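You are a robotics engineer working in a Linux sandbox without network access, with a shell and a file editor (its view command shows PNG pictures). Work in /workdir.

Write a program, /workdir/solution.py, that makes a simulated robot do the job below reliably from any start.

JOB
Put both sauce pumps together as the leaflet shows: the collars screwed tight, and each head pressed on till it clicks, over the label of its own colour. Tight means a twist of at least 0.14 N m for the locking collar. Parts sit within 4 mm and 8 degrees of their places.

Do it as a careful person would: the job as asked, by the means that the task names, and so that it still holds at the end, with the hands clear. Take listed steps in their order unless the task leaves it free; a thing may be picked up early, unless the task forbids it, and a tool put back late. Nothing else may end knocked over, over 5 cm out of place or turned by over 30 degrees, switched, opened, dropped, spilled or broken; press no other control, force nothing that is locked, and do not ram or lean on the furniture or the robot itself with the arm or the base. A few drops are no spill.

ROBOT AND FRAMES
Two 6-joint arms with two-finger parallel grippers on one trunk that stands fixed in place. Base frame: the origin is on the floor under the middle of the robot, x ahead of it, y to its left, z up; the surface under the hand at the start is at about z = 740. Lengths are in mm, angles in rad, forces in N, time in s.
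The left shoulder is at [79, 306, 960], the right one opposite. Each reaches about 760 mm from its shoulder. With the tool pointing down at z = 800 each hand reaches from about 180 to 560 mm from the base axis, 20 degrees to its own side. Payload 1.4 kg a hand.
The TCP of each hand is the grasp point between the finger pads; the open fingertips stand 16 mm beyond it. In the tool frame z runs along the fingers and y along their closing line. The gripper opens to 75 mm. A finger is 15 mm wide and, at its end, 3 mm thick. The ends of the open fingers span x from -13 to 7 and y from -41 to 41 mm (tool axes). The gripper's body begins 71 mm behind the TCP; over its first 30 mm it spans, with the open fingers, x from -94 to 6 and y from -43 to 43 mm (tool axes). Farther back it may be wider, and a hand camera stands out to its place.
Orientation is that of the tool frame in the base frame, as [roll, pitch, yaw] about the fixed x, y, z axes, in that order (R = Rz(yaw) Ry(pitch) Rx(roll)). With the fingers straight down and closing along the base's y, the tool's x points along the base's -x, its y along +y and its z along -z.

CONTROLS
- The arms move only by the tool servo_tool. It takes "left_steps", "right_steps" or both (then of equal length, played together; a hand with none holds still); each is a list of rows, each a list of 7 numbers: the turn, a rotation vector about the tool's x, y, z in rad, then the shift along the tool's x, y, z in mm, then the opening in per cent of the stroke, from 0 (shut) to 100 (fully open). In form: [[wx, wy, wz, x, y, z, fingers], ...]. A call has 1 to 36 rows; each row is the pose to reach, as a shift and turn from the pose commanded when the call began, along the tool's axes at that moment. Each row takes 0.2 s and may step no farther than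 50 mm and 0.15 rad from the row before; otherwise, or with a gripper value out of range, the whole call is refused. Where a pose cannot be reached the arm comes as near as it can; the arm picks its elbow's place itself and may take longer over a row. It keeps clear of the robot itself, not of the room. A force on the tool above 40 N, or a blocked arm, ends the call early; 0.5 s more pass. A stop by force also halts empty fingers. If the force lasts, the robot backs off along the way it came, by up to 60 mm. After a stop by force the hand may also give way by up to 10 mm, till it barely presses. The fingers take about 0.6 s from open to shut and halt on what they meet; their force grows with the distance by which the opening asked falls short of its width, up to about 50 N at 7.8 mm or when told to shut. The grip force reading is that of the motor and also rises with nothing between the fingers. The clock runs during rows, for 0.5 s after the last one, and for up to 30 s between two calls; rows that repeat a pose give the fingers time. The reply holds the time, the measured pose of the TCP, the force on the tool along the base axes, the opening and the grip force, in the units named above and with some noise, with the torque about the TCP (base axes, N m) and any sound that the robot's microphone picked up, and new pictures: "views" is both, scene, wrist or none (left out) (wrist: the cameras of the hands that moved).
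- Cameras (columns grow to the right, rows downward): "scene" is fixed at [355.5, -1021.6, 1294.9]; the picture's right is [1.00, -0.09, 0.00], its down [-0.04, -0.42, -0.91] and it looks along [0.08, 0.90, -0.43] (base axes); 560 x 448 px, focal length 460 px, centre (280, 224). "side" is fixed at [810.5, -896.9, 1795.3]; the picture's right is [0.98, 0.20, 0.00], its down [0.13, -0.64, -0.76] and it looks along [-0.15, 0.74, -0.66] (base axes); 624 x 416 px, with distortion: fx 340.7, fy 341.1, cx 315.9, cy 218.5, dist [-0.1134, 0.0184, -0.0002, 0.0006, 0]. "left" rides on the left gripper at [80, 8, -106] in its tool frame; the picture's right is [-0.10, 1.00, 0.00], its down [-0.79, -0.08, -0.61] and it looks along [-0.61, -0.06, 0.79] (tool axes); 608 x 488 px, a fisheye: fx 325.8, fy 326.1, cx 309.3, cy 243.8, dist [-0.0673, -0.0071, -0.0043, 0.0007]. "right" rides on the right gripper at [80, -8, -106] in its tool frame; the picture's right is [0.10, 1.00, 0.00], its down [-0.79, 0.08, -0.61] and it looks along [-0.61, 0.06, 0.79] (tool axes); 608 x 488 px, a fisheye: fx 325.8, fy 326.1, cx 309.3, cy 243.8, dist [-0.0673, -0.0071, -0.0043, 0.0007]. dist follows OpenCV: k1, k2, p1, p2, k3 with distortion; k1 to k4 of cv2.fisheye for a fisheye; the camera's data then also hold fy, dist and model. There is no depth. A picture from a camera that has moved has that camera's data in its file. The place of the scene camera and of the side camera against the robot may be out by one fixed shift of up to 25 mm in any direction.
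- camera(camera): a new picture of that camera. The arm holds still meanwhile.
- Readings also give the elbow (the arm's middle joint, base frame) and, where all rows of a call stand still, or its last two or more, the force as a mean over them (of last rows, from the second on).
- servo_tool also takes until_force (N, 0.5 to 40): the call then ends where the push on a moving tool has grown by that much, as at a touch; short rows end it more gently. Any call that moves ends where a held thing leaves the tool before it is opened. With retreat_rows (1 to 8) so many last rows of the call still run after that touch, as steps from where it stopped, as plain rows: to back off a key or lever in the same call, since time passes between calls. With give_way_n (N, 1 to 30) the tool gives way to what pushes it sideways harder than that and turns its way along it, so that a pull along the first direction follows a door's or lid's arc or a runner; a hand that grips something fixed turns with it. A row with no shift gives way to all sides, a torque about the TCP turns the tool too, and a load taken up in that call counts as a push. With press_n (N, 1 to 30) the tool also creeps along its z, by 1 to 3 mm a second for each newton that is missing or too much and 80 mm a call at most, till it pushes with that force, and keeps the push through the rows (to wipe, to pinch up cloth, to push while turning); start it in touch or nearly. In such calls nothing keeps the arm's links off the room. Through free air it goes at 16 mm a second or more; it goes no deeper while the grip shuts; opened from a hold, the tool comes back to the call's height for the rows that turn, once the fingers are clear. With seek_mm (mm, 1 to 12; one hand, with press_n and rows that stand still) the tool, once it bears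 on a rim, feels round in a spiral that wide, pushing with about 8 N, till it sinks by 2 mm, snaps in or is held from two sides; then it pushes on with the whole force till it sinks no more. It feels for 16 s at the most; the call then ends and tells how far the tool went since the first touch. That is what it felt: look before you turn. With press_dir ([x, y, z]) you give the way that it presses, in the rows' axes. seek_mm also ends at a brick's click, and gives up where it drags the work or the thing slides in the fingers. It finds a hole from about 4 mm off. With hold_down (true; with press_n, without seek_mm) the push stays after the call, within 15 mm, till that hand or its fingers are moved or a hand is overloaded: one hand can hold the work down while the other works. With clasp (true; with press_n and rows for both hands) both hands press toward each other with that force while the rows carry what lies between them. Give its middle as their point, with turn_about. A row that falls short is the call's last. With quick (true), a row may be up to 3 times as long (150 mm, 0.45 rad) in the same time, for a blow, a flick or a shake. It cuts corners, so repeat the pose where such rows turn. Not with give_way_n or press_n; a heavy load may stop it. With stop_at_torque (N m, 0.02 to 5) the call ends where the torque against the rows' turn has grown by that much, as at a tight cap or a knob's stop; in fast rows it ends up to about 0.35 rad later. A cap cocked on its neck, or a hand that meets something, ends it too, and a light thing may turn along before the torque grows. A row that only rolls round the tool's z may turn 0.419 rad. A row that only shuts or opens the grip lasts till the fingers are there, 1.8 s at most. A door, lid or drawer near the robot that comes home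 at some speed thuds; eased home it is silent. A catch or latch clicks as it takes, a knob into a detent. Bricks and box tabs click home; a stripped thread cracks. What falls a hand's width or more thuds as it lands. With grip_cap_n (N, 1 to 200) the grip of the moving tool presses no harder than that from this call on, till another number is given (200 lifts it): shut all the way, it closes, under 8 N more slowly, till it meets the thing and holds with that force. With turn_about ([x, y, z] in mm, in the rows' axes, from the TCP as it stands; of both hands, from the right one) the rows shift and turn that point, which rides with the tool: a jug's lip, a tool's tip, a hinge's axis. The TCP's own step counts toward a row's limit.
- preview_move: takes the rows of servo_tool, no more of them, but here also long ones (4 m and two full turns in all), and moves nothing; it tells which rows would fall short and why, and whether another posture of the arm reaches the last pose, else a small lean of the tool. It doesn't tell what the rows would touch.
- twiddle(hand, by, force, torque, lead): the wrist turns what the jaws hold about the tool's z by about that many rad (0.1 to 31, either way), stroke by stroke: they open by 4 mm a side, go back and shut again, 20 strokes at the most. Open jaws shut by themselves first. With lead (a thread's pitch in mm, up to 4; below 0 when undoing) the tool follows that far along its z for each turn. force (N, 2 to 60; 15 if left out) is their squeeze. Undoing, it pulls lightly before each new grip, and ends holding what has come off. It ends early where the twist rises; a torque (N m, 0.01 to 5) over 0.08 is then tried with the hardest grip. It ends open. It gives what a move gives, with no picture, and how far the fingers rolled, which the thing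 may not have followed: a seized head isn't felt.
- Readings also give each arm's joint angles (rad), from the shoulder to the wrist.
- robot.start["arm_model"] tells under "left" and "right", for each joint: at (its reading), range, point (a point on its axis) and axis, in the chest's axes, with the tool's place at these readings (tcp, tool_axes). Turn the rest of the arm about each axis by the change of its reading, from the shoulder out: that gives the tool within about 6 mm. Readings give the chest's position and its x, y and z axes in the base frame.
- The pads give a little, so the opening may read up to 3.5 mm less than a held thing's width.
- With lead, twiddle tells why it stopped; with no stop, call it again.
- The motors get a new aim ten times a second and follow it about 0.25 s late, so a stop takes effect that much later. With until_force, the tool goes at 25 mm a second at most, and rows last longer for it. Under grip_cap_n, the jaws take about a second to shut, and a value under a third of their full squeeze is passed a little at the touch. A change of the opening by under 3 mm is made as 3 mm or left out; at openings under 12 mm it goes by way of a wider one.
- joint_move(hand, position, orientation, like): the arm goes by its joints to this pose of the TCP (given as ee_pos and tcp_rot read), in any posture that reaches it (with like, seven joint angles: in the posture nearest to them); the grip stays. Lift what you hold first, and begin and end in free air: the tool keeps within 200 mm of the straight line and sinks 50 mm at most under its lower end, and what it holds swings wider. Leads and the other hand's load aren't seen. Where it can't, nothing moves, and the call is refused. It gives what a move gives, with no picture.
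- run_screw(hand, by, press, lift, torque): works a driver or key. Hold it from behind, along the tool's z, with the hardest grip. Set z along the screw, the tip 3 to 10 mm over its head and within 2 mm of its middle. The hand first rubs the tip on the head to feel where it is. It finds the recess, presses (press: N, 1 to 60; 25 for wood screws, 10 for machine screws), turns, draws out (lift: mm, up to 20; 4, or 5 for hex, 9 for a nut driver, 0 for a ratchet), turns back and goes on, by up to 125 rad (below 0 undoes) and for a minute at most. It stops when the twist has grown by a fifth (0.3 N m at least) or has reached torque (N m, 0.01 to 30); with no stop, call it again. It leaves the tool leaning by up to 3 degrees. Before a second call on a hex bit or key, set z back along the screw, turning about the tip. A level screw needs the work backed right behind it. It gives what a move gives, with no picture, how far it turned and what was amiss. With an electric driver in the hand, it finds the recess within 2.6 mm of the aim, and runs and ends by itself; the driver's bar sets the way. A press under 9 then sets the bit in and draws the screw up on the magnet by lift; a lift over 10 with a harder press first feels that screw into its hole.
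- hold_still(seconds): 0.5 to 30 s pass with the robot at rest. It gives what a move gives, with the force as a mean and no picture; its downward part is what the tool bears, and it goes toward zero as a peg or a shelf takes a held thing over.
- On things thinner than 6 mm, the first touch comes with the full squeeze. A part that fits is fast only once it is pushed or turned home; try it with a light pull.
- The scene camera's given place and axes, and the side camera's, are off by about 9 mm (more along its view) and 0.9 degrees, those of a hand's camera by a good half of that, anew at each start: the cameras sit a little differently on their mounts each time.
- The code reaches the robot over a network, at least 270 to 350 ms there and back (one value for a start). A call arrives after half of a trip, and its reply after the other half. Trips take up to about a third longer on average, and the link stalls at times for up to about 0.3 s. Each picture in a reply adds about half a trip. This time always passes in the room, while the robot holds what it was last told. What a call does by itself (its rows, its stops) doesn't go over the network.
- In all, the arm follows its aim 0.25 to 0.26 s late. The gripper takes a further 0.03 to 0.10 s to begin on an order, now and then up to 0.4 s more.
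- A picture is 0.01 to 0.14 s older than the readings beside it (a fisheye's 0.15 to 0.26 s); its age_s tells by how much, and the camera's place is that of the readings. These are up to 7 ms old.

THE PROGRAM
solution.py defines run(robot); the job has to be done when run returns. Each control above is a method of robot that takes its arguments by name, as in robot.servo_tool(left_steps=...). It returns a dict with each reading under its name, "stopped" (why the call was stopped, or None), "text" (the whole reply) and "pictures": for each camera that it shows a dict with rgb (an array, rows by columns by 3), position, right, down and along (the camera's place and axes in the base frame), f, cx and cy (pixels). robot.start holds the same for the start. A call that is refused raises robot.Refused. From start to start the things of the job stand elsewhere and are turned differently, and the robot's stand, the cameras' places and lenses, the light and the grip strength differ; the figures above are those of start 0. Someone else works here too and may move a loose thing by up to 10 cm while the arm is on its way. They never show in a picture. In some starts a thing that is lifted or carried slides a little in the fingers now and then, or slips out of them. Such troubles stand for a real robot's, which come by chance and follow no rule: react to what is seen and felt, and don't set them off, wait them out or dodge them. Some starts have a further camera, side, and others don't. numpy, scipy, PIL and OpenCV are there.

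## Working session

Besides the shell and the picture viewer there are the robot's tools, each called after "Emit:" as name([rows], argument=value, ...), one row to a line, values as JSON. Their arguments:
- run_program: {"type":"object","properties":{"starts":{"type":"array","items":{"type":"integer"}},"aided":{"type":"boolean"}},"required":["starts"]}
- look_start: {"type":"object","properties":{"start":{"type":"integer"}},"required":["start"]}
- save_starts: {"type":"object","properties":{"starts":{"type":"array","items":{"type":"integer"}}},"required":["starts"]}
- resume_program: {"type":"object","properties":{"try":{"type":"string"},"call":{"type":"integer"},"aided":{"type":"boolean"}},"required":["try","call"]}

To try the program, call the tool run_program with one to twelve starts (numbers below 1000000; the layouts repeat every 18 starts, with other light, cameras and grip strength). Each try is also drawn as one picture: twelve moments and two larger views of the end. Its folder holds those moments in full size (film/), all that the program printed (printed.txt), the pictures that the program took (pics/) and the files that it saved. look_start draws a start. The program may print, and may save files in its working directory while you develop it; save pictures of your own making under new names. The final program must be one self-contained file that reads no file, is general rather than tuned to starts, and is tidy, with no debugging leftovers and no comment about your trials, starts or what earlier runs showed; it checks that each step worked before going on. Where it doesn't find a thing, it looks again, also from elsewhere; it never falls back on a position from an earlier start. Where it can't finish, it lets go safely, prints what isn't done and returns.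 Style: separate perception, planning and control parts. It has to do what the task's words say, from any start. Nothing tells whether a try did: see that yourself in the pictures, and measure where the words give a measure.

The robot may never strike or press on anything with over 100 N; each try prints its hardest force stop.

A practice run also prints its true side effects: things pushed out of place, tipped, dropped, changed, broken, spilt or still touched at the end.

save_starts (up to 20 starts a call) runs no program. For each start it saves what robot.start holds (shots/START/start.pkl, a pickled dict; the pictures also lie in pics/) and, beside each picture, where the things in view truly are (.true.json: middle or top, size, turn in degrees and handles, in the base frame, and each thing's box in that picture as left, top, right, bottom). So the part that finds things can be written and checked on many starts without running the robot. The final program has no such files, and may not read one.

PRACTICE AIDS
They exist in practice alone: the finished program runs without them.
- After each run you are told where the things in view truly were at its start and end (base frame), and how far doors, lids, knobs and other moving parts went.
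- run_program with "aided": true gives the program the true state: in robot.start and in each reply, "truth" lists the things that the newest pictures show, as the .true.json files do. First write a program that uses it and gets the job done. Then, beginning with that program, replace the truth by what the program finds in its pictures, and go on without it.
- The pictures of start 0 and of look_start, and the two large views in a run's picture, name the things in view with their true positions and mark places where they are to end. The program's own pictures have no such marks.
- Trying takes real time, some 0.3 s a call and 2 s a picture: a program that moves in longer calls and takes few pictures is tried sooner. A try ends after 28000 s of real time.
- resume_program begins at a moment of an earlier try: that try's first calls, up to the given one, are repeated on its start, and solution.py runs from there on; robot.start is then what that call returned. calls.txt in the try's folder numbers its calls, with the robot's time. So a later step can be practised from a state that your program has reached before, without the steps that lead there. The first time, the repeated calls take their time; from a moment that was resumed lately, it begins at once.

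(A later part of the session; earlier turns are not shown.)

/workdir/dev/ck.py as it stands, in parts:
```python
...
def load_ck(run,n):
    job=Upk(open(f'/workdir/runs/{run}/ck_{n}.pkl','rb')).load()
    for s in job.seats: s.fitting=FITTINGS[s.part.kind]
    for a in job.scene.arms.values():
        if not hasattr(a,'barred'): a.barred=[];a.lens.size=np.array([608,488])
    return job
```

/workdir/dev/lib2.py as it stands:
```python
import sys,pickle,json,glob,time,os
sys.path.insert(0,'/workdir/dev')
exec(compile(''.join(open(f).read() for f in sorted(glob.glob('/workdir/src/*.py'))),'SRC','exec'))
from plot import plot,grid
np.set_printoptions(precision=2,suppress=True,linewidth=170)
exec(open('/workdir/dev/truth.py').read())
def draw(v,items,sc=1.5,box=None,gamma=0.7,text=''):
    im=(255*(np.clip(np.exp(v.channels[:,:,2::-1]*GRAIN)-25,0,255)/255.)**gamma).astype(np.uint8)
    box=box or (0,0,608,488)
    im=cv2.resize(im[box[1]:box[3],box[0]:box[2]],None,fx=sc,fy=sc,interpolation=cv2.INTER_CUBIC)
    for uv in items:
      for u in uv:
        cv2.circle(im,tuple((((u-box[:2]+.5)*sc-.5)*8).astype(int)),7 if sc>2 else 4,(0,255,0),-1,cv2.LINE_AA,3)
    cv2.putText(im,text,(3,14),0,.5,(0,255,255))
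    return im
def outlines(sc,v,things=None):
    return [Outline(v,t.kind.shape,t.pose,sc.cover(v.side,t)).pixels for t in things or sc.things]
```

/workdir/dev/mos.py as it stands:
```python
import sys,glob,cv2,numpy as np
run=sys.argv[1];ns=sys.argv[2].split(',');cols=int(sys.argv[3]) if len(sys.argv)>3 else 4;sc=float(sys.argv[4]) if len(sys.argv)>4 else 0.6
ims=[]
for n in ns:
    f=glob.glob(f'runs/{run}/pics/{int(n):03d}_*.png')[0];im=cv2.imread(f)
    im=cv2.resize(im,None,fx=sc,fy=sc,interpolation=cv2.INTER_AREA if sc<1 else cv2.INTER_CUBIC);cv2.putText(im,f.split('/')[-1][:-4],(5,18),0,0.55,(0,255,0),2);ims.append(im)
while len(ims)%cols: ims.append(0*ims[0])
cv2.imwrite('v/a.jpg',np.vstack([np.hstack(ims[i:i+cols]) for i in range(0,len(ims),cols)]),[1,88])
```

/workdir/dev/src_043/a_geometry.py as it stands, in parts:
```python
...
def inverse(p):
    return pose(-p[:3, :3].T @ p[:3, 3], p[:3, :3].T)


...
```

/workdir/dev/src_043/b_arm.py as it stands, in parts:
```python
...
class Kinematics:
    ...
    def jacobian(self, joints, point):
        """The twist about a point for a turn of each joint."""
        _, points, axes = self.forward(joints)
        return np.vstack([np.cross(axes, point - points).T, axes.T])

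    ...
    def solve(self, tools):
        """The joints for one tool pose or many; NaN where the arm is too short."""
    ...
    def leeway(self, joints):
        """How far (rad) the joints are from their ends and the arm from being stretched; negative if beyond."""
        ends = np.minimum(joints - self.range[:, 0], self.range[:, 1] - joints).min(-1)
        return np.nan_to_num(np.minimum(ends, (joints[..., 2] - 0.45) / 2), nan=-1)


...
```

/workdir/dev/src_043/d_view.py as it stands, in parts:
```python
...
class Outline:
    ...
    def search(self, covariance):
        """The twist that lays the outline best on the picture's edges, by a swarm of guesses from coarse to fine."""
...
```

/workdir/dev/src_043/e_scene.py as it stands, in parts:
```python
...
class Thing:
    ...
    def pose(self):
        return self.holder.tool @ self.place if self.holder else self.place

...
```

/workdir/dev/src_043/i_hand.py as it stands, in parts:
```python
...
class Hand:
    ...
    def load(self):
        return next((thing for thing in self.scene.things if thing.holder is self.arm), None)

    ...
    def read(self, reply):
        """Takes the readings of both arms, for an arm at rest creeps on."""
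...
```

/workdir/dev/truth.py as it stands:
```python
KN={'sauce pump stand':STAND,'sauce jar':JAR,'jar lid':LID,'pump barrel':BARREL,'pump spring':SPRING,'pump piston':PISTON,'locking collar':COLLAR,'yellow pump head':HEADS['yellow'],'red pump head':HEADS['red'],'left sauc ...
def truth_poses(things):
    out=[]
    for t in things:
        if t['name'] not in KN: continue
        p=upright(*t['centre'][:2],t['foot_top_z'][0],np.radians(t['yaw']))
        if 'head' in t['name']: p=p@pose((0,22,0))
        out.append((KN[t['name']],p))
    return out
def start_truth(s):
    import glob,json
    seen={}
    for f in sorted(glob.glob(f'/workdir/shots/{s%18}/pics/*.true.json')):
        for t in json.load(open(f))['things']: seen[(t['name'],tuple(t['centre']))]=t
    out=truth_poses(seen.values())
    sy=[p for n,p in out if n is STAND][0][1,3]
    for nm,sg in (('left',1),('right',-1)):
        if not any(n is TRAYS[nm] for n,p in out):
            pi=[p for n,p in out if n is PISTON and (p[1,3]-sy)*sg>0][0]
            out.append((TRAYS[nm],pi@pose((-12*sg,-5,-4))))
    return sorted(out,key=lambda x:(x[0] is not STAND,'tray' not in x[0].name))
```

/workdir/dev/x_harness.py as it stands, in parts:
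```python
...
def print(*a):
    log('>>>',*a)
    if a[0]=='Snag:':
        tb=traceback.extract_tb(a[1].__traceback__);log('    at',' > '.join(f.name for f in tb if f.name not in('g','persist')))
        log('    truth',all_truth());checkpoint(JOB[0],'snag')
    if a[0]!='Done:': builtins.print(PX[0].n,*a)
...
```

View /workdir/v/a.jpg

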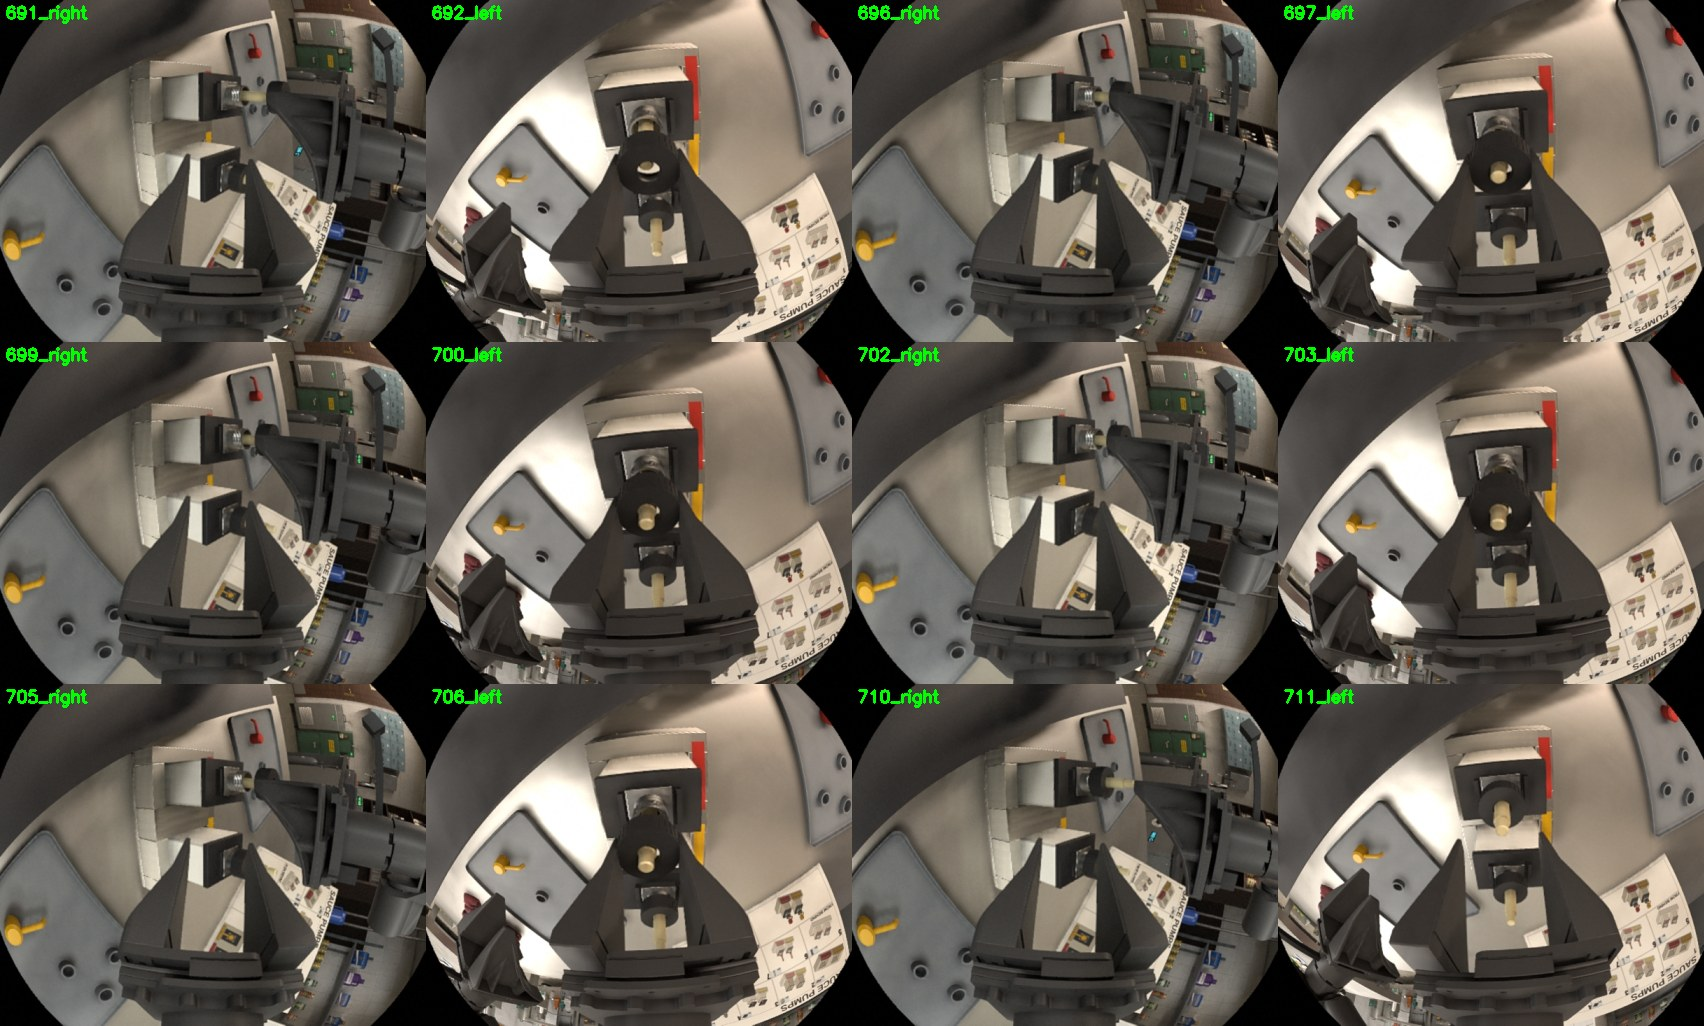

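```bash
cd /workdir && ls runs/043_start19/pics/*.png | sed 's/.*\///;s/.png//' | sort -n | awk -F_ '$1>30 && $1<140' | tr '\n' ' '; grep -n joint_move runs/043_start19/calls.txt; ls runs/043_start19/film; grep -n "stopped" runs/038_start9/log.txt | cut -c1-400; n=$(grep -n "stopped" runs/038_start9/log.txt | head -1 | cut -d: -f1); sed -n "$((n-14)),$((n+8))p" runs/038_start9/log.txt | cut -c1-220
```

```text
031_right 033_right 036_right 039_right 042_right 044_right 047_right 054_left 059_right 063_right 067_left 069_left 073_left 076_left 080_left 083_right 084_left 086_right 087_left 091_right 092_left 094_right 095_left 097_right 098_left 103_right 104_left 109_right 111_right 115_right 120_right 123_right 126_left 127_right 131_left 132_right 139_left 121:121 393.4 s joint_move
123:123 399.7 s joint_move
00_0s.png
01_51s.png
02_123s.png
03_237s.png
04_374s.png
05_592s.png
06_907s.png
07_1180s.png
08_1457s.png
09_1707s.png
10_2101s.png
11_2469s.png
123: 157    ! servo_tool stopped in row 6 (right hand): the held thing left the tool; the commanded pose is now the measured one ['stopped in row 6 (right hand): the held thing left the tool; the commanded pose is now the measured one'] 69.6 31.6
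240: 280    ! servo_tool stopped in row 2 (right hand): the force on the tool passed its limit at 40 N (the readings are from after the stop); the commanded pose is now the measured one ['stops so far: 1, the hardest at 40 N', 'stopped in row 2 (right hand): the force on the tool passed its limit at 40 N (the readings are from after the stop); the commanded pose is now the measured one'] 70.4 24.8
241: 280 >>> Snag: the right arm stopped: stopped in row 2 (right hand): the force on the tool passed its limit at 40 N (the readings are from after the stop); the commanded pose is now the measured one
 141   look l *stand:0.70/98 *jar:0.68/136
 141  measured off [  0.5   0.8 -42.8] rot [ 0.4  0.  -0.8] q 0.69 sd [0.27 0.31 0.31] st 0.0 | jar [386 233 798] y-102 t0 sta [375 181 765] y78 t0
 142 >>> Done: fitting the red pump's jar
 142 CHECKPOINT fitting the yellow pump's lid rss 250 t 431.4 wall 698 cpu 75
 142 TAKE lid right at [ 429. -252.  743.] tilt 0 pitch 20 cost 3.9 h 16
 145    bearings 0.59/401 [ 1.7  1.6  1.3 -7.3  2.1 -6. ] 
 145   look r *lid:0.71/145
 147    bearings 0.34/509 [ 0.5  0.9  0.2  4.  -5.9  0.9] 
 147    SHIFTED FAR lid
 147   look r *lid:0.43/214
 151    bearings 0.49/566 [-0.  -2.   0.3 -4.3 -2.7 -6.1] 
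 151    SHIFTED FAR lid
 151   look r *lid:0.75/156
 156  gripped 49.2 23.1 place [ 7.4 -0.  32.1] F [-1.2  0.1 -0.3] M [-0.02  0.   -0.01]
 157    ! servo_tool stopped in row 6 (right hand): the held thing left the tool; the commanded pose is now the measured one ['stopped in row 6 (right hand): the held thing left the tool; the commanded pose is now the me
 157 >>> Snag: a part slipped out of the right hand
 157     at do > fetch > pick_up > rise > slide > trace > follow > play > notice_drops
 157     truth sta [375 181 765] y78 t0 jar [386 233 798] y-102 t0 lid [432 608 754] y-92 t0 bar [593 519 799] y-92 t0 spr [550 448 774] y-92 t0 pis [498 523 788] y-92 t0 jar [363 130 798] y-101 t0 lid [ 468 -225  754] y
 157 CHECKPOINT snag rss 250 t 476.7 wall 742 cpu 77
 164    bearings 0.70/306 [ -0.7   0.8   1.4  -5.3 -10.1   2.7] 
 164   look r 
 167    bearings 0.63/369 [ 1.2 -0.7 -0.4 -0.2  6.7 -1.8] 
 167   look r 
```

```bash
cd /workdir && sed -n 222,252p runs/038_start9/log.txt | cut -c1-220; python dev/mos.py 043_start19 109,111,115,120,123,126,127,131 4 0.7; sed -n 104,126p runs/043_start19/calls.txt | tr '\n' ';'; for n in 109 111 115 120 123; do cat runs/043_start19/pics/${n}_right.json | cut -c1-170; echo; done
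```

```text
 261   look l *jar:0.95/15 *lid:0.73/174
 261  measured off [ 0.2 -0.3 -5.4] rot [ 0.  -0.5 -0.2] q 0.72 sd [0.45 0.39 0.45] st 0.1 | lid [386 232 856] y-102 t0 jar [386 232 798] y-102 t0
 262 >>> Done: fitting the red pump's lid
 262 CHECKPOINT fitting the yellow pump's barrel rss 250 t 743.6 wall 1094 cpu 96
 262 TAKE barrel right at [ 546. -349.  740.] tilt 0 pitch 30 cost 2.3 h 95
 265    bearings 0.60/211 [ 0.7  0.1 -0.   4.   5.6  7.3] 
 265   look r *barrel:0.68/125
 267    bearings 0.60/230 [-0.5 -0.5  1.   1.5  1.3  0.4] 
 267   look r *barrel:0.70/144
 269   look r *barrel:0.76/159
 272  gripped 24.8 30.8 place [ 52.8  -0.  100.2] F [0.2 0.1 0.1] M [ 0.02 -0.03 -0.04]
 274   look r *barrel:0.75/140
 276    bearings 0.72/338 [-0.1 -0.  -1.   3.1  0.5  0.1] 
 276   look r *lid:0.74/87
 278    bearings 0.63/419 [ 2.2 -1.6  1.8  9.6  4.9 -8.1] 
 278   look l *lid:0.73/81 *barrel:0.66/86
 279   look r *lid:0.74/84 *barrel:0.71/139
 279  measured off [-5.  -4.3  8.2] rot [-1.7  0.5  0.3] q 0.69 sd [0.22 0.21 0.29] st 0.5 | bar [359 126 921] y-12 t2 lid [363 130 855] y-102 t0
 280    ! servo_tool stopped in row 2 (right hand): the force on the tool passed its limit at 40 N (the readings are from after the stop); the commanded pose is now the measured one ['stops so far: 1, the hardest at 40 N
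 280 >>> Snag: the right arm stopped: stopped in row 2 (right hand): the force on the tool passed its limit at 40 N (the readings are from after the stop); the commanded pose is now the measured one
 280     at do > enter > take_aim > settle > land > play
 280     truth sta [375 181 765] y78 t0 jar [386 232 798] y-102 t0 lid [386 232 856] y-102 t0 bar [593 519 799] y-92 t0 pis [498 523 788] y-92 t0 jar [363 130 798] y-102 t0 lid [363 130 855] y-102 t0 bar [359 126 921] y-
 280 CHECKPOINT snag rss 250 t 788.0 wall 1151 cpu 99
 281    ! servo_tool None ['stops so far: 1, the hardest at 40 N'] 70.4 24.8
 282    ! servo_tool None ['stops so far: 1, the hardest at 40 N'] 70.4 24.8
 283    ! joint_move None ['stops so far: 1, the hardest at 40 N'] 70.4 24.8
 284    ! servo_tool None ['stops so far: 1, the hardest at 40 N'] 70.4 24.8
 285    ! joint_move None ['stops so far: 1, the hardest at 40 N'] 70.4 24.8
 286    ! servo_tool None ['stops so far: 1, the hardest at 40 N'] 70.4 24.8
 286    SHIFTED barrel
 286   look r *barrel:0.78/141
104 350.6 s servo_tool;105 355.1 s servo_tool;106 359.0 s servo_tool;107 362.8 s servo_tool;108 366.7 s servo_tool;109 368.6 s servo_tool;110 369.6 s servo_tool;111 370.9 s servo_tool;112 374.2 s servo_tool;113 375.2 s servo_tool;114 376.5 s servo_tool;115 378.7 s servo_tool;116 379.8 s servo_tool;117 381.8 s servo_tool;118 382.9 s servo_tool;119 386.6 s servo_tool;120 392.3 s servo_tool;121 393.4 s joint_move;122 398.7 s servo_tool;123 399.7 s joint_move;124 405.1 s servo_tool;125 406.1 s servo_tool;126 408.6 s servo_tool;{"position": [405.2, -351.8, 955.8], "right": [-0.0429, 0.9979, -0.0482], "down": [0.428, 0.062, 0.9017], "along": [0.9028, 0.0181, -0.4297], "f": 325.8, "cx": 309.3, "cy

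{"position": [407.3, -351.8, 928.2], "right": [-0.0395, 0.9979, -0.0522], "down": [0.4097, 0.0639, 0.91], "along": [0.9114, 0.0146, -0.4114], "f": 325.8, "cx": 309.3, "cy

{"position": [407.9, -352.4, 891.5], "right": [-0.0461, 0.9977, -0.0503], "down": [0.4034, 0.0647, 0.9128], "along": [0.9139, 0.0218, -0.4054], "f": 325.8, "cx": 309.3, "

{"position": [406.6, -350.6, 911.7], "right": [-0.0424, 0.9981, -0.0459], "down": [0.4201, 0.0595, 0.9055], "along": [0.9065, 0.0191, -0.4218], "f": 325.8, "cx": 309.3, "

{"position": [435.3, -49.7, 950.1], "right": [-0.9446, 0.3279, -0.0136], "down": [0.1241, 0.3951, 0.9102], "along": [0.3038, 0.8581, -0.414], "f": 325.8, "cx": 309.3, "cy
```

View /workdir/v/a.jpg

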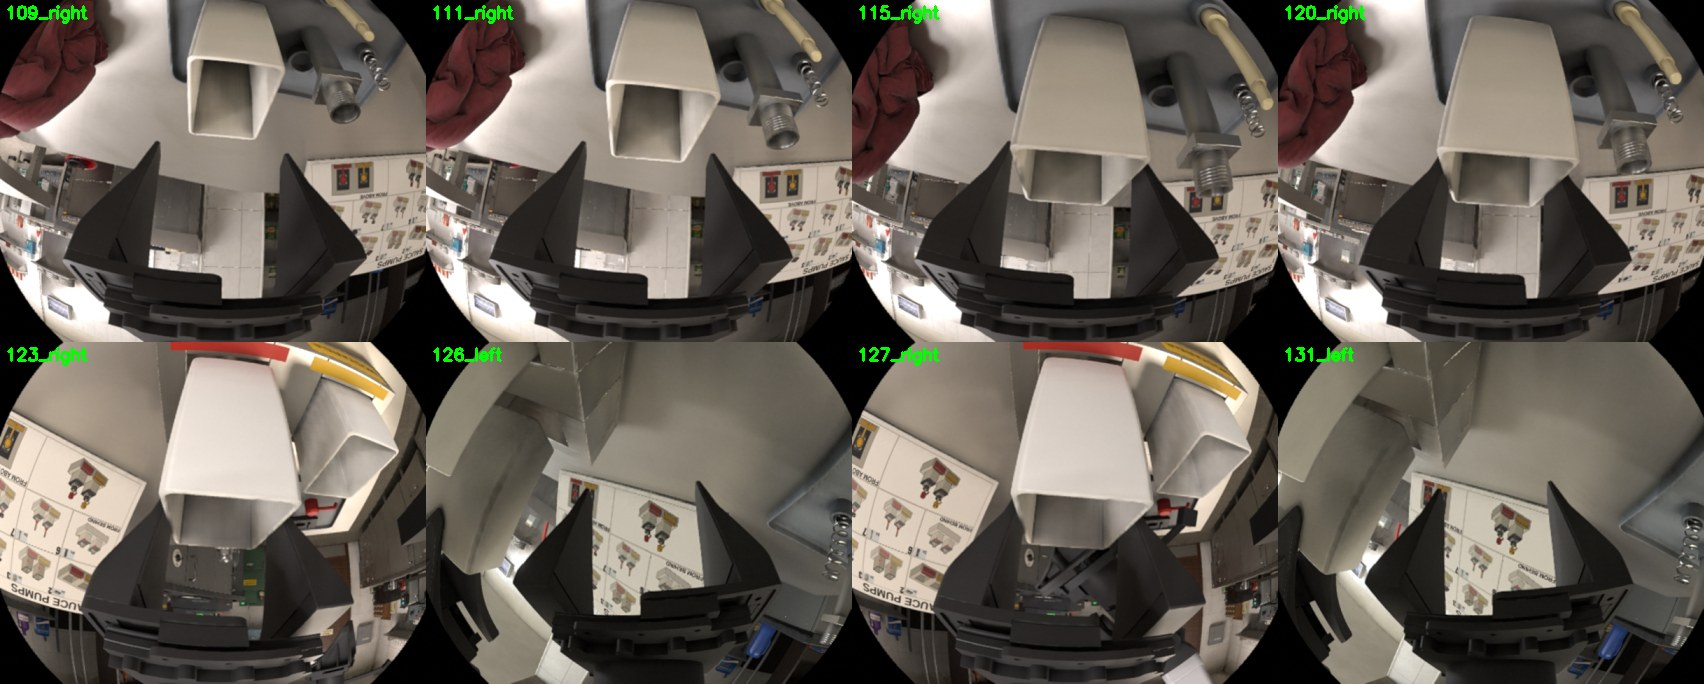

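```bash
cd /workdir && sed -n 274,288p runs/038_start9/calls.txt | tr '\n' ';'; ls runs/038_start9/pics/*.png | sed 's/.*\///;s/.png//' | sort -n | awk -F_ '$1>270 && $1<295' | tr '\n' ' '; echo; sed -n 95,135p runs/043_start19/calls.txt | tr '\n' ';'; head -c 600 runs/043_start19/printed.txt
```

```text
274 770.8 s servo_tool;275 777.3 s servo_tool;276 778.3 s servo_tool;277 783.6 s servo_tool;278 784.6 s servo_tool;279 786.3 s servo_tool;280 788.0 s servo_tool;281 790.6 s servo_tool;282 797.2 s servo_tool;283 798.2 s joint_move;284 802.1 s servo_tool;285 803.1 s joint_move;286 804.1 s servo_tool;287 808.2 s servo_tool;288 809.2 s servo_tool;272_left 274_left 277_left 281_left 283_left 286_right 287_left 290_right 291_left 294_right 
95 325.8 s servo_tool;96 326.9 s servo_tool;97 333.1 s servo_tool;98 334.1 s servo_tool;99 336.1 s servo_tool;100 340.5 s servo_tool;101 344.4 s servo_tool;102 348.2 s servo_tool;103 349.3 s servo_tool;104 350.6 s servo_tool;105 355.1 s servo_tool;106 359.0 s servo_tool;107 362.8 s servo_tool;108 366.7 s servo_tool;109 368.6 s servo_tool;110 369.6 s servo_tool;111 370.9 s servo_tool;112 374.2 s servo_tool;113 375.2 s servo_tool;114 376.5 s servo_tool;115 378.7 s servo_tool;116 379.8 s servo_tool;117 381.8 s servo_tool;118 382.9 s servo_tool;119 386.6 s servo_tool;120 392.3 s servo_tool;121 393.4 s joint_move;122 398.7 s servo_tool;123 399.7 s joint_move;124 405.1 s servo_tool;125 406.1 s servo_tool;126 408.6 s servo_tool;127 409.7 s servo_tool;128 414.1 s servo_tool;129 416.3 s servo_tool;130 417.3 s servo_tool;131 421.9 s servo_tool;132 425.9 s servo_tool;133 429.8 s servo_tool;134 432.8 s servo_tool;135 441.3 s servo_tool;Done: fitting the yellow pump's jar
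Snag: the right arm stopped: stopped in row 4 (right hand): the force on the tool passed its limit at 40 N (the readings are from after the stop); the commanded pose is now the measured one
Done: fitting the red pump's jar
Done: fitting the yellow pump's lid
Done: fitting the red pump's lid
Done: fitting the yellow pump's barrel
Done: fitting the red pump's barrel
Done: fitting the yellow pump's spring
Done: fitting the red pump's spring
Done: fitting the yellow pump's piston
Done: fitting the red pump's piston
Done: fitting the yellow pump's collar
Done: sc
```

```bash
cd /workdir && cat dev/vw.py | head -20; ls runs/043_start19/pics/*.png | sed 's/.*\///;s/.png//' | sort -n | head -70 | tr '\n' ' '; echo; head -135 runs/043_start19/calls.txt | awk '{d=$2-p;p=$2; printf "%s:%.1f ", $1,d}'
```

```text
# usage: vw.py run n1,n2,.. [half-size] [scale] [overlay 0/1] [cols]
exec(open('/workdir/dev/lib2.py').read())
ALLK={k.name:k for k in (STAND,*TRAYS.values(),JAR,LID,BARREL,SPRING,PISTON,COLLAR,*HEADS.values())}
def load_looks(run):
    d=glob.glob(f'/workdir/runs/{run}*')[0];L=pickle.load(open(d+'/looks.pkl','rb'))
    pics=sorted(glob.glob(d+'/pics/*.png'),key=lambda f:int(os.path.basename(f).split('_')[0]))
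    if 'k' in L[0]:
        for l in L: l['file']=pics[l['k']]
    else:
        for l,p in zip(L,pics[-len(L):]): l['file']=p
    return {l['n']:l for l in L}
def view_of(l):
    f,c,dist=l['lens']
    v=View(dict(rgb=cv2.imread(l['file'])[:,:,::-1],f=f[0],fy=f[1],cx=c[0],cy=c[1],dist=dist,position=l['camera'][:3,3],right=l['camera'][:3,0],down=l['camera'][:3,1],along=l['camera'][:3,2]),l['side'],None)
    return v
def cover_of(l,but):
    return Bulk([pc for i,(n,p,fo,lost,h) in enumerate(l['things']) if i!=but and not lost for pc in ALLK[n].shape.bulk(p).pieces]+[pc for t,o in l['tools'].values() for pc in gripper_bulk(t,o).pieces])
def show(l,half=90,sc=2.5,overlay=1):
    v=view_of(l);fo=[(n,p) for n,p,f,_,h in l['things'] if f]
    held=[(n,p) for n,p,f,_,h in l['things'] if h]
000_left 000_right 000_scene 000_side 005_left 008_left 010_left 013_left 016_left 019_left 021_left 024_left 028_right 031_right 033_right 036_right 039_right 042_right 044_right 047_right 054_left 059_right 063_right 067_left 069_left 073_left 076_left 080_left 083_right 084_left 086_right 087_left 091_right 092_left 094_right 095_left 097_right 098_left 103_right 104_left 109_right 111_right 115_right 120_right 123_right 126_left 127_right 131_left 132_right 139_left 140_right 143_left 144_right 148_right 156_left 158_left 161_left 168_right 169_left 172_right 173_left 177_right 178_left 182_left 184_left 186_left 190_left 193_left 195_right 196_left 
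1:2.6 2:3.1 3:2.0 4:1.0 5:2.9 6:1.0 7:3.2 8:1.1 9:3.6 10:1.0 11:3.7 12:1.0 13:4.8 14:1.1 15:3.0 16:1.0 17:2.7 18:1.0 19:5.1 20:2.1 21:1.0 22:2.8 23:1.1 24:3.2 25:1.0 26:3.7 27:1.0 28:3.7 29:1.0 30:4.8 31:1.0 32:3.1 33:1.0 34:2.7 35:1.0 36:5.1 37:22.1 38:7.9 39:1.0 40:8.0 41:6.7 42:1.0 43:29.6 44:3.8 45:1.1 46:25.7 47:3.7 48:1.0 49:2.5 50:1.0 51:4.4 52:2.6 53:1.1 54:3.7 55:2.3 56:1.0 57:8.7 58:3.6 59:1.0 60:9.5 61:1.0 62:1.6 63:4.3 64:1.0 65:1.2 66:4.3 67:1.9 68:1.0 69:1.3 70:3.0 71:1.0 72:1.3 73:2.6 74:1.1 75:1.3 76:1.5 77:2.0 78:2.5 79:1.0 80:1.3 81:8.9 82:7.3 83:3.3 84:1.0 85:2.5 86:1.1 87:4.4 88:2.2 89:1.1 90:4.7 91:3.0 92:2.0 93:1.2 94:8.5 95:1.2 96:1.1 97:6.2 98:1.0 99:2.0 100:4.4 101:3.9 102:3.8 103:1.1 104:1.3 105:4.5 106:3.9 107:3.8 108:3.9 109:1.9 110:1.0 111:1.3 112:3.3 113:1.0 114:1.3 115:2.2 116:1.1 117:2.0 118:1.1 119:3.7 120:5.7 121:1.1 122:5.3 123:1.0 124:5.4 125:1.0 126:2.5 127:1.1 128:4.4 129:2.2 130:1.0 131:4.6 132:4.0 133:3.9 134:3.0 135:8.5 
```

```bash
cd /workdir && python dev/mos.py 043_start19 131,132,139,140,143,144,148,156,158,161,168,169 4 0.7; for n in 127 132 140 144 148 169; do cat runs/043_start19/pics/${n}_right.json | cut -c1-170; echo; done
```

```text
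{"position": [435.8, -49.3, 949.8], "right": [-0.9446, 0.3278, -0.0151], "down": [0.1223, 0.3945, 0.9107], "along": [0.3045, 0.8585, -0.4128], "f": 325.8, "cx": 309.3, "c

{"position": [436.7, -49.1, 941.4], "right": [-0.9469, 0.3192, -0.0393], "down": [0.0898, 0.3798, 0.9207], "along": [0.3087, 0.8683, -0.3883], "f": 325.8, "cx": 309.3, "c

{"position": [437.3, -49.0, 929.7], "right": [-0.9475, 0.3189, -0.0222], "down": [0.1122, 0.3969, 0.911], "along": [0.2994, 0.8607, -0.4118], "f": 325.8, "cx": 309.3, "cy

{"position": [437.0, -50.5, 909.3], "right": [-0.9481, 0.317, -0.025], "down": [0.1064, 0.3905, 0.9144], "along": [0.2997, 0.8643, -0.4039], "f": 325.8, "cx": 309.3, "cy"

{"position": [437.3, -49.2, 895.7], "right": [-0.9483, 0.3166, -0.0216], "down": [0.1091, 0.3891, 0.9147], "along": [0.298, 0.8651, -0.4036], "f": 325.8, "cx": 309.3, "cy

cat: runs/043_start19/pics/169_right.json: No such file or directory
```

View /workdir/v/a.jpg

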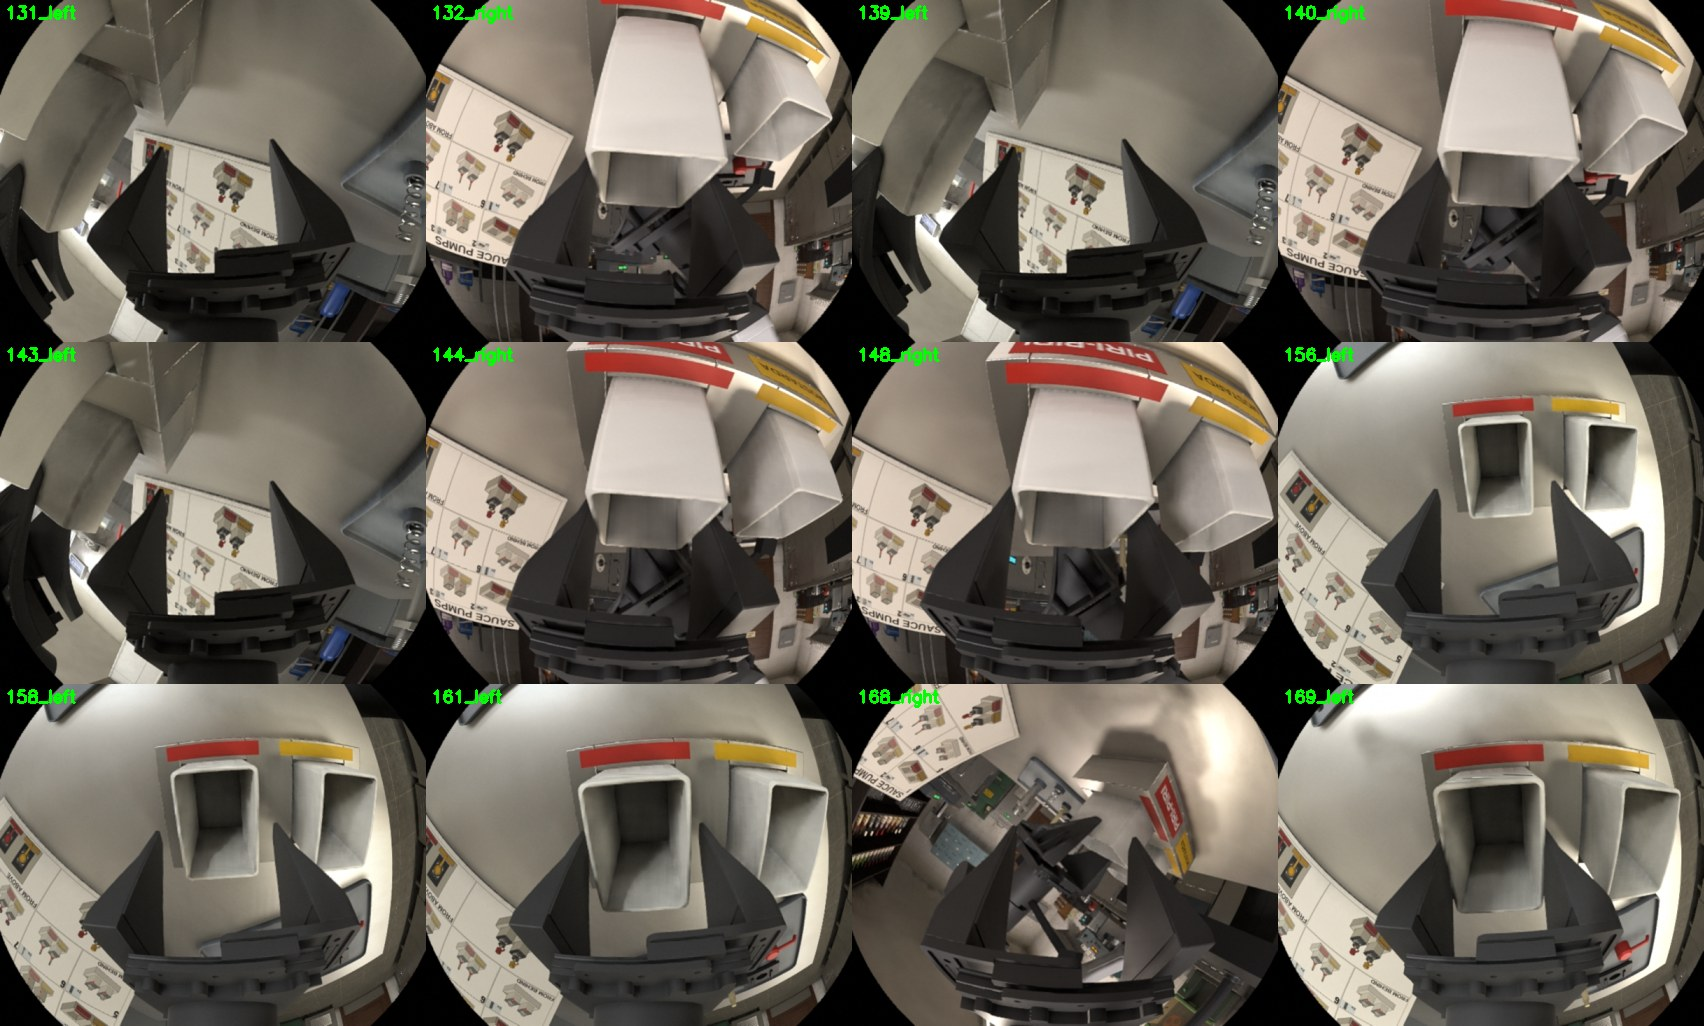

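```bash
cd /workdir && export OMP_NUM_THREADS=1 OPENBLAS_NUM_THREADS=1; cat dev/lib2.py | head -30; cat dev/ck.py; cat > dev/t45.py <<'E'
exec(open('/workdir/dev/ck.py').read())
import json
job=load_ck('038_start9',280)
h=job.hands['right'];print(h.joints,h.kinematics.range.T)
def info(k,j):
    J=k.jacobian(j,k.tool(j)[:3,3]);J[:3]/=1000
    G=np.linalg.inv(J.T)
    print('joints',j.round(2),'leeway %.2f'%k.leeway(j),'force per Nm\n',G[:3].round(1),np.linalg.norm(G[:3],axis=0).round(1))
info(h.kinematics,h.joints)
for n in (140,144,148):
    d=json.load(open(f'runs/043_start19/pics/{n}_right.json'))
    cam=pose(d['position'],np.array([d[k] for k in ('right','down','along')]).T)
    tool=cam@inverse(h.arm.mount);print(tool[:3,3]);info(h.kinematics,h.kinematics.solve(tool))
E
python dev/t45.py
```

```text
import sys,pickle,json,glob,time,os
sys.path.insert(0,'/workdir/dev')
exec(compile(''.join(open(f).read() for f in sorted(glob.glob('/workdir/src/*.py'))),'SRC','exec'))
from plot import plot,grid
np.set_printoptions(precision=2,suppress=True,linewidth=170)
exec(open('/workdir/dev/truth.py').read())
def draw(v,items,sc=1.5,box=None,gamma=0.7,text=''):
    im=(255*(np.clip(np.exp(v.channels[:,:,2::-1]*GRAIN)-25,0,255)/255.)**gamma).astype(np.uint8)
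    box=box or (0,0,608,488)
    im=cv2.resize(im[box[1]:box[3],box[0]:box[2]],None,fx=sc,fy=sc,interpolation=cv2.INTER_CUBIC)
    for uv in items:
      for u in uv:
        cv2.circle(im,tuple((((u-box[:2]+.5)*sc-.5)*8).astype(int)),7 if sc>2 else 4,(0,255,0),-1,cv2.LINE_AA,3)
    cv2.putText(im,text,(3,14),0,.5,(0,255,255))
    return im
def outlines(sc,v,things=None):
    return [Outline(v,t.kind.shape,t.pose,sc.cover(v.side,t)).pixels for t in things or sc.things]
# load a checkpoint offline
exec(open('/workdir/dev/lib2.py').read())
ALLK={k.name:k for k in (STAND,*TRAYS.values(),JAR,LID,BARREL,SPRING,PISTON,COLLAR,*HEADS.values())}
class Upk(pickle.Unpickler):
    def persistent_load(s,p): return None if p[0]=='robot' else ALLK[p[1]] if p[0]=='kind' else globals()[p[1]]
def load_ck(run,n):
    job=Upk(open(f'/workdir/runs/{run}/ck_{n}.pkl','rb')).load()
    for s in job.seats: s.fitting=FITTINGS[s.part.kind]
    for a in job.scene.arms.values():
        if not hasattr(a,'barred'): a.barred=[];a.lens.size=np.array([608,488])
    return job
[0.95 0.71 0.92 1.02 1.61 0.15] [[-2.58 -1.54  0.03 -1.54  0.03 -2.06]
 [ 3.02  2.06  3.05  1.54  3.11  2.06]]
joints [0.95 0.71 0.92 1.02 1.61 0.15] leeway 0.24 force per Nm
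 [[-1.7  3.4 -5.8  2.3 -0.8 -1.5]
 [ 1.2  4.8 -8.2  3.4  0.6  1.1]
 [-0.   1.  -5.8  4.8  0.  -0. ]] [ 2.1  6.  11.6  6.3  1.   1.9]
[477.77  64.48 874.97]
joints [ 0.68  0.97  0.84  0.9   1.33 -0.42] leeway 0.19 force per Nm
 [[ -1.2   5.4 -10.    4.9  -0.5  -1.1]
 [  1.5   4.1  -7.6   3.2   0.6   1.4]
 [  0.    0.   -4.    4.    0.   -0. ]] [ 1.9  6.7 13.2  7.1  0.8  1.8]
[477.51  63.46 855.62]
joints [ 0.68  0.96  0.94  0.8   1.33 -0.43] leeway 0.24 force per Nm
 [[-1.2  4.7 -8.7  4.3 -0.5 -1.1]
 [ 1.5  3.5 -6.6  2.7  0.6  1.4]
 [-0.  -0.5 -3.   3.5 -0.  -0. ]] [ 1.9  5.9 11.3  6.2  0.8  1.8]
[477.59  64.86 842.06]
joints [ 0.68  0.97  0.96  0.76  1.33 -0.43] leeway 0.26 force per Nm
 [[-1.2  4.5 -8.5  4.3 -0.5 -1.1]
 [ 1.5  3.4 -6.4  2.6  0.6  1.4]
 [ 0.  -0.7 -2.6  3.4  0.   0. ]] [ 1.9  5.7 11.   6.   0.8  1.8]
```

```bash
cd /workdir && cat > dev/t46.py <<'E'
import glob,re,collections,numpy as np
Q=collections.defaultdict(list);S=collections.defaultdict(list)
for f in sorted(glob.glob('runs/03[678]_start*/log.txt')+glob.glob('runs/04[4-9]_start*/log.txt')+glob.glob('runs/05*_start*/log.txt')):
    last=None;n=0
    for l in open(f):
        if ' measured ' in l: last=float(re.search(r' q ([\d.]+)',l).group(1))
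        if ' lowered ' in l: n+=1
        if 'CHECKPOINT' in l: n=0
        if 'Done: fitting' in l and last: Q[l.split()[-1]].append(last);S[l.split()[-1]].append(n)
for k,v in Q.items(): print(k,len(v),np.percentile(v,[0,5,25,50,100]).round(2),sorted(collections.Counter(S[k]).items()))
E
python dev/t46.py; grep -h "Snag" runs/03[678]_start{?,??}/log.txt | cut -c1-120 | sed 's/^ *[0-9]* //' | sort | uniq -c
```

```text
      3 >>> Snag: a part slipped out of the left hand
      2 >>> Snag: a part slipped out of the right hand
      1 >>> Snag: the collar is not in its mouth
      1 >>> Snag: the collar is not where it was
      3 >>> Snag: the jar does not sit right
      1 >>> Snag: the jar is not where it was
      1 >>> Snag: the left arm has no clear route
      8 >>> Snag: the left arm stopped: out of reach
      1 >>> Snag: the lid does not go home
      3 >>> Snag: the lid is not where it was
      2 >>> Snag: the piston does not go in
      1 >>> Snag: the right arm stopped: out of reach
      1 >>> Snag: the right arm stopped: stopped in row 2 (right hand): the force on the tool passed its limit at 40 N (the
      1 >>> Snag: the yellow head does not go in
      5 >>> Snag: zero-size array to reduction operation minimum which has no identityTraceback (most recent call last):
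  File "/workdir/dev/t46.py", line 6, in <module>
    if ' measured ' in l: last=float(re.search(r' q ([\d.]+)',l).group(1))
                                     ^^^^^^^^^^^^^^^^^^^^^^^^^^^^^^^^^
AttributeError: 'NoneType' object has no attribute 'group'
```

```bash
cd /workdir && ls runs/043_start21/pics/*.png | sed 's/.*\///;s/.png//' | sort -n | awk -F_ '$1>100 && $1<230' | tr '\n' ' '; echo;  ls runs/043_start21/pics/*.png | sed 's/.*\///;s/.png//' | sort -n | tail -120 | tr '\n' ' '
```

```text
102_right 103_left 105_right 106_left 108_right 110_left 114_right 115_left 119_left 121_left 123_left 128_left 130_left 134_right 135_left 137_right 138_left 142_right 143_left 145_right 146_left 152_left 154_left 161_left 163_left 165_left 167_left 173_left 175_left 179_right 180_left 183_right 184_left 189_right 190_left 192_right 193_left 195_right 196_left 200_right 201_left 206_left 208_left 210_left 217_left 219_left 221_right 222_left 224_right 226_left 
525_right 526_left 528_right 529_left 533_right 534_left 537_left 539_left 542_left 545_left 548_left 550_right 551_left 553_right 554_left 559_right 560_left 562_right 563_left 565_right 566_left 568_right 569_left 571_right 572_left 576_right 577_left 581_left 583_left 587_left 609_left 630_left 652_left 674_left 706_left 708_left 711_left 714_left 718_left 720_left 722_right 723_left 725_right 726_left 731_right 732_left 734_right 735_left 737_right 738_left 742_left 744_left 752_left 754_left 756_left 758_left 763_left 765_left 767_right 768_left 771_right 772_left 778_right 779_left 781_right 782_left 785_right 786_left 788_right 789_left 793_right 794_left 797_left 799_left 803_left 823_left 845_left 867_left 888_left 920_left 923_left 925_left 927_left 932_left 935_left 937_right 938_left 940_right 941_left 948_right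 949_left 951_right 952_left 954_right 955_left 957_right 958_left 963_right 964_left 967_left 969_left 971_left 976_left 978_left 980_right 981_left 983_right 984_left 989_right 990_left 992_right 993_left 995_right 996_left 998_right 999_left 1001_right 1002_left 1006_right 1007_left 
```

```bash
cd /workdir && sed -i "s/if ' measured ' in l:/if ' measured ' in l and ' q ' in l:/" dev/t46.py && python dev/t46.py; python dev/mos.py 043_start21 134,135,137,138,142,143,145,146,152,154,161,163 4 0.7; cp v/a.jpg v/b.jpg; python dev/mos.py 043_start21 722,723,725,726,731,732,734,735,737,738,742,744 4 0.7
```

```text
pump 56 [0.25 0.3  0.69 0.73 0.84] [(1, 6), (2, 23), (3, 16), (4, 8), (5, 3)]
jar 37 [0.49 0.61 0.69 0.7  0.85] [(1, 3), (2, 32), (3, 2)]
lid 36 [0.68 0.7  0.74 0.78 0.85] [(1, 30), (2, 5), (3, 1)]
barrel 30 [0.57 0.61 0.72 0.76 0.89] [(2, 1), (3, 28), (4, 1)]
spring 28 [0.22 0.22 0.28 0.39 0.81] [(2, 28)]
piston 28 [0.59 0.59 0.62 0.65 0.77] [(2, 1), (3, 21), (4, 4), (5, 2)]
collar 28 [0.62 0.63 0.73 0.75 0.86] [(2, 7), (3, 11), (4, 10)]
head 28 [0.61 0.64 0.72 0.76 0.88] [(2, 2), (3, 12), (4, 10), (5, 4)]
```

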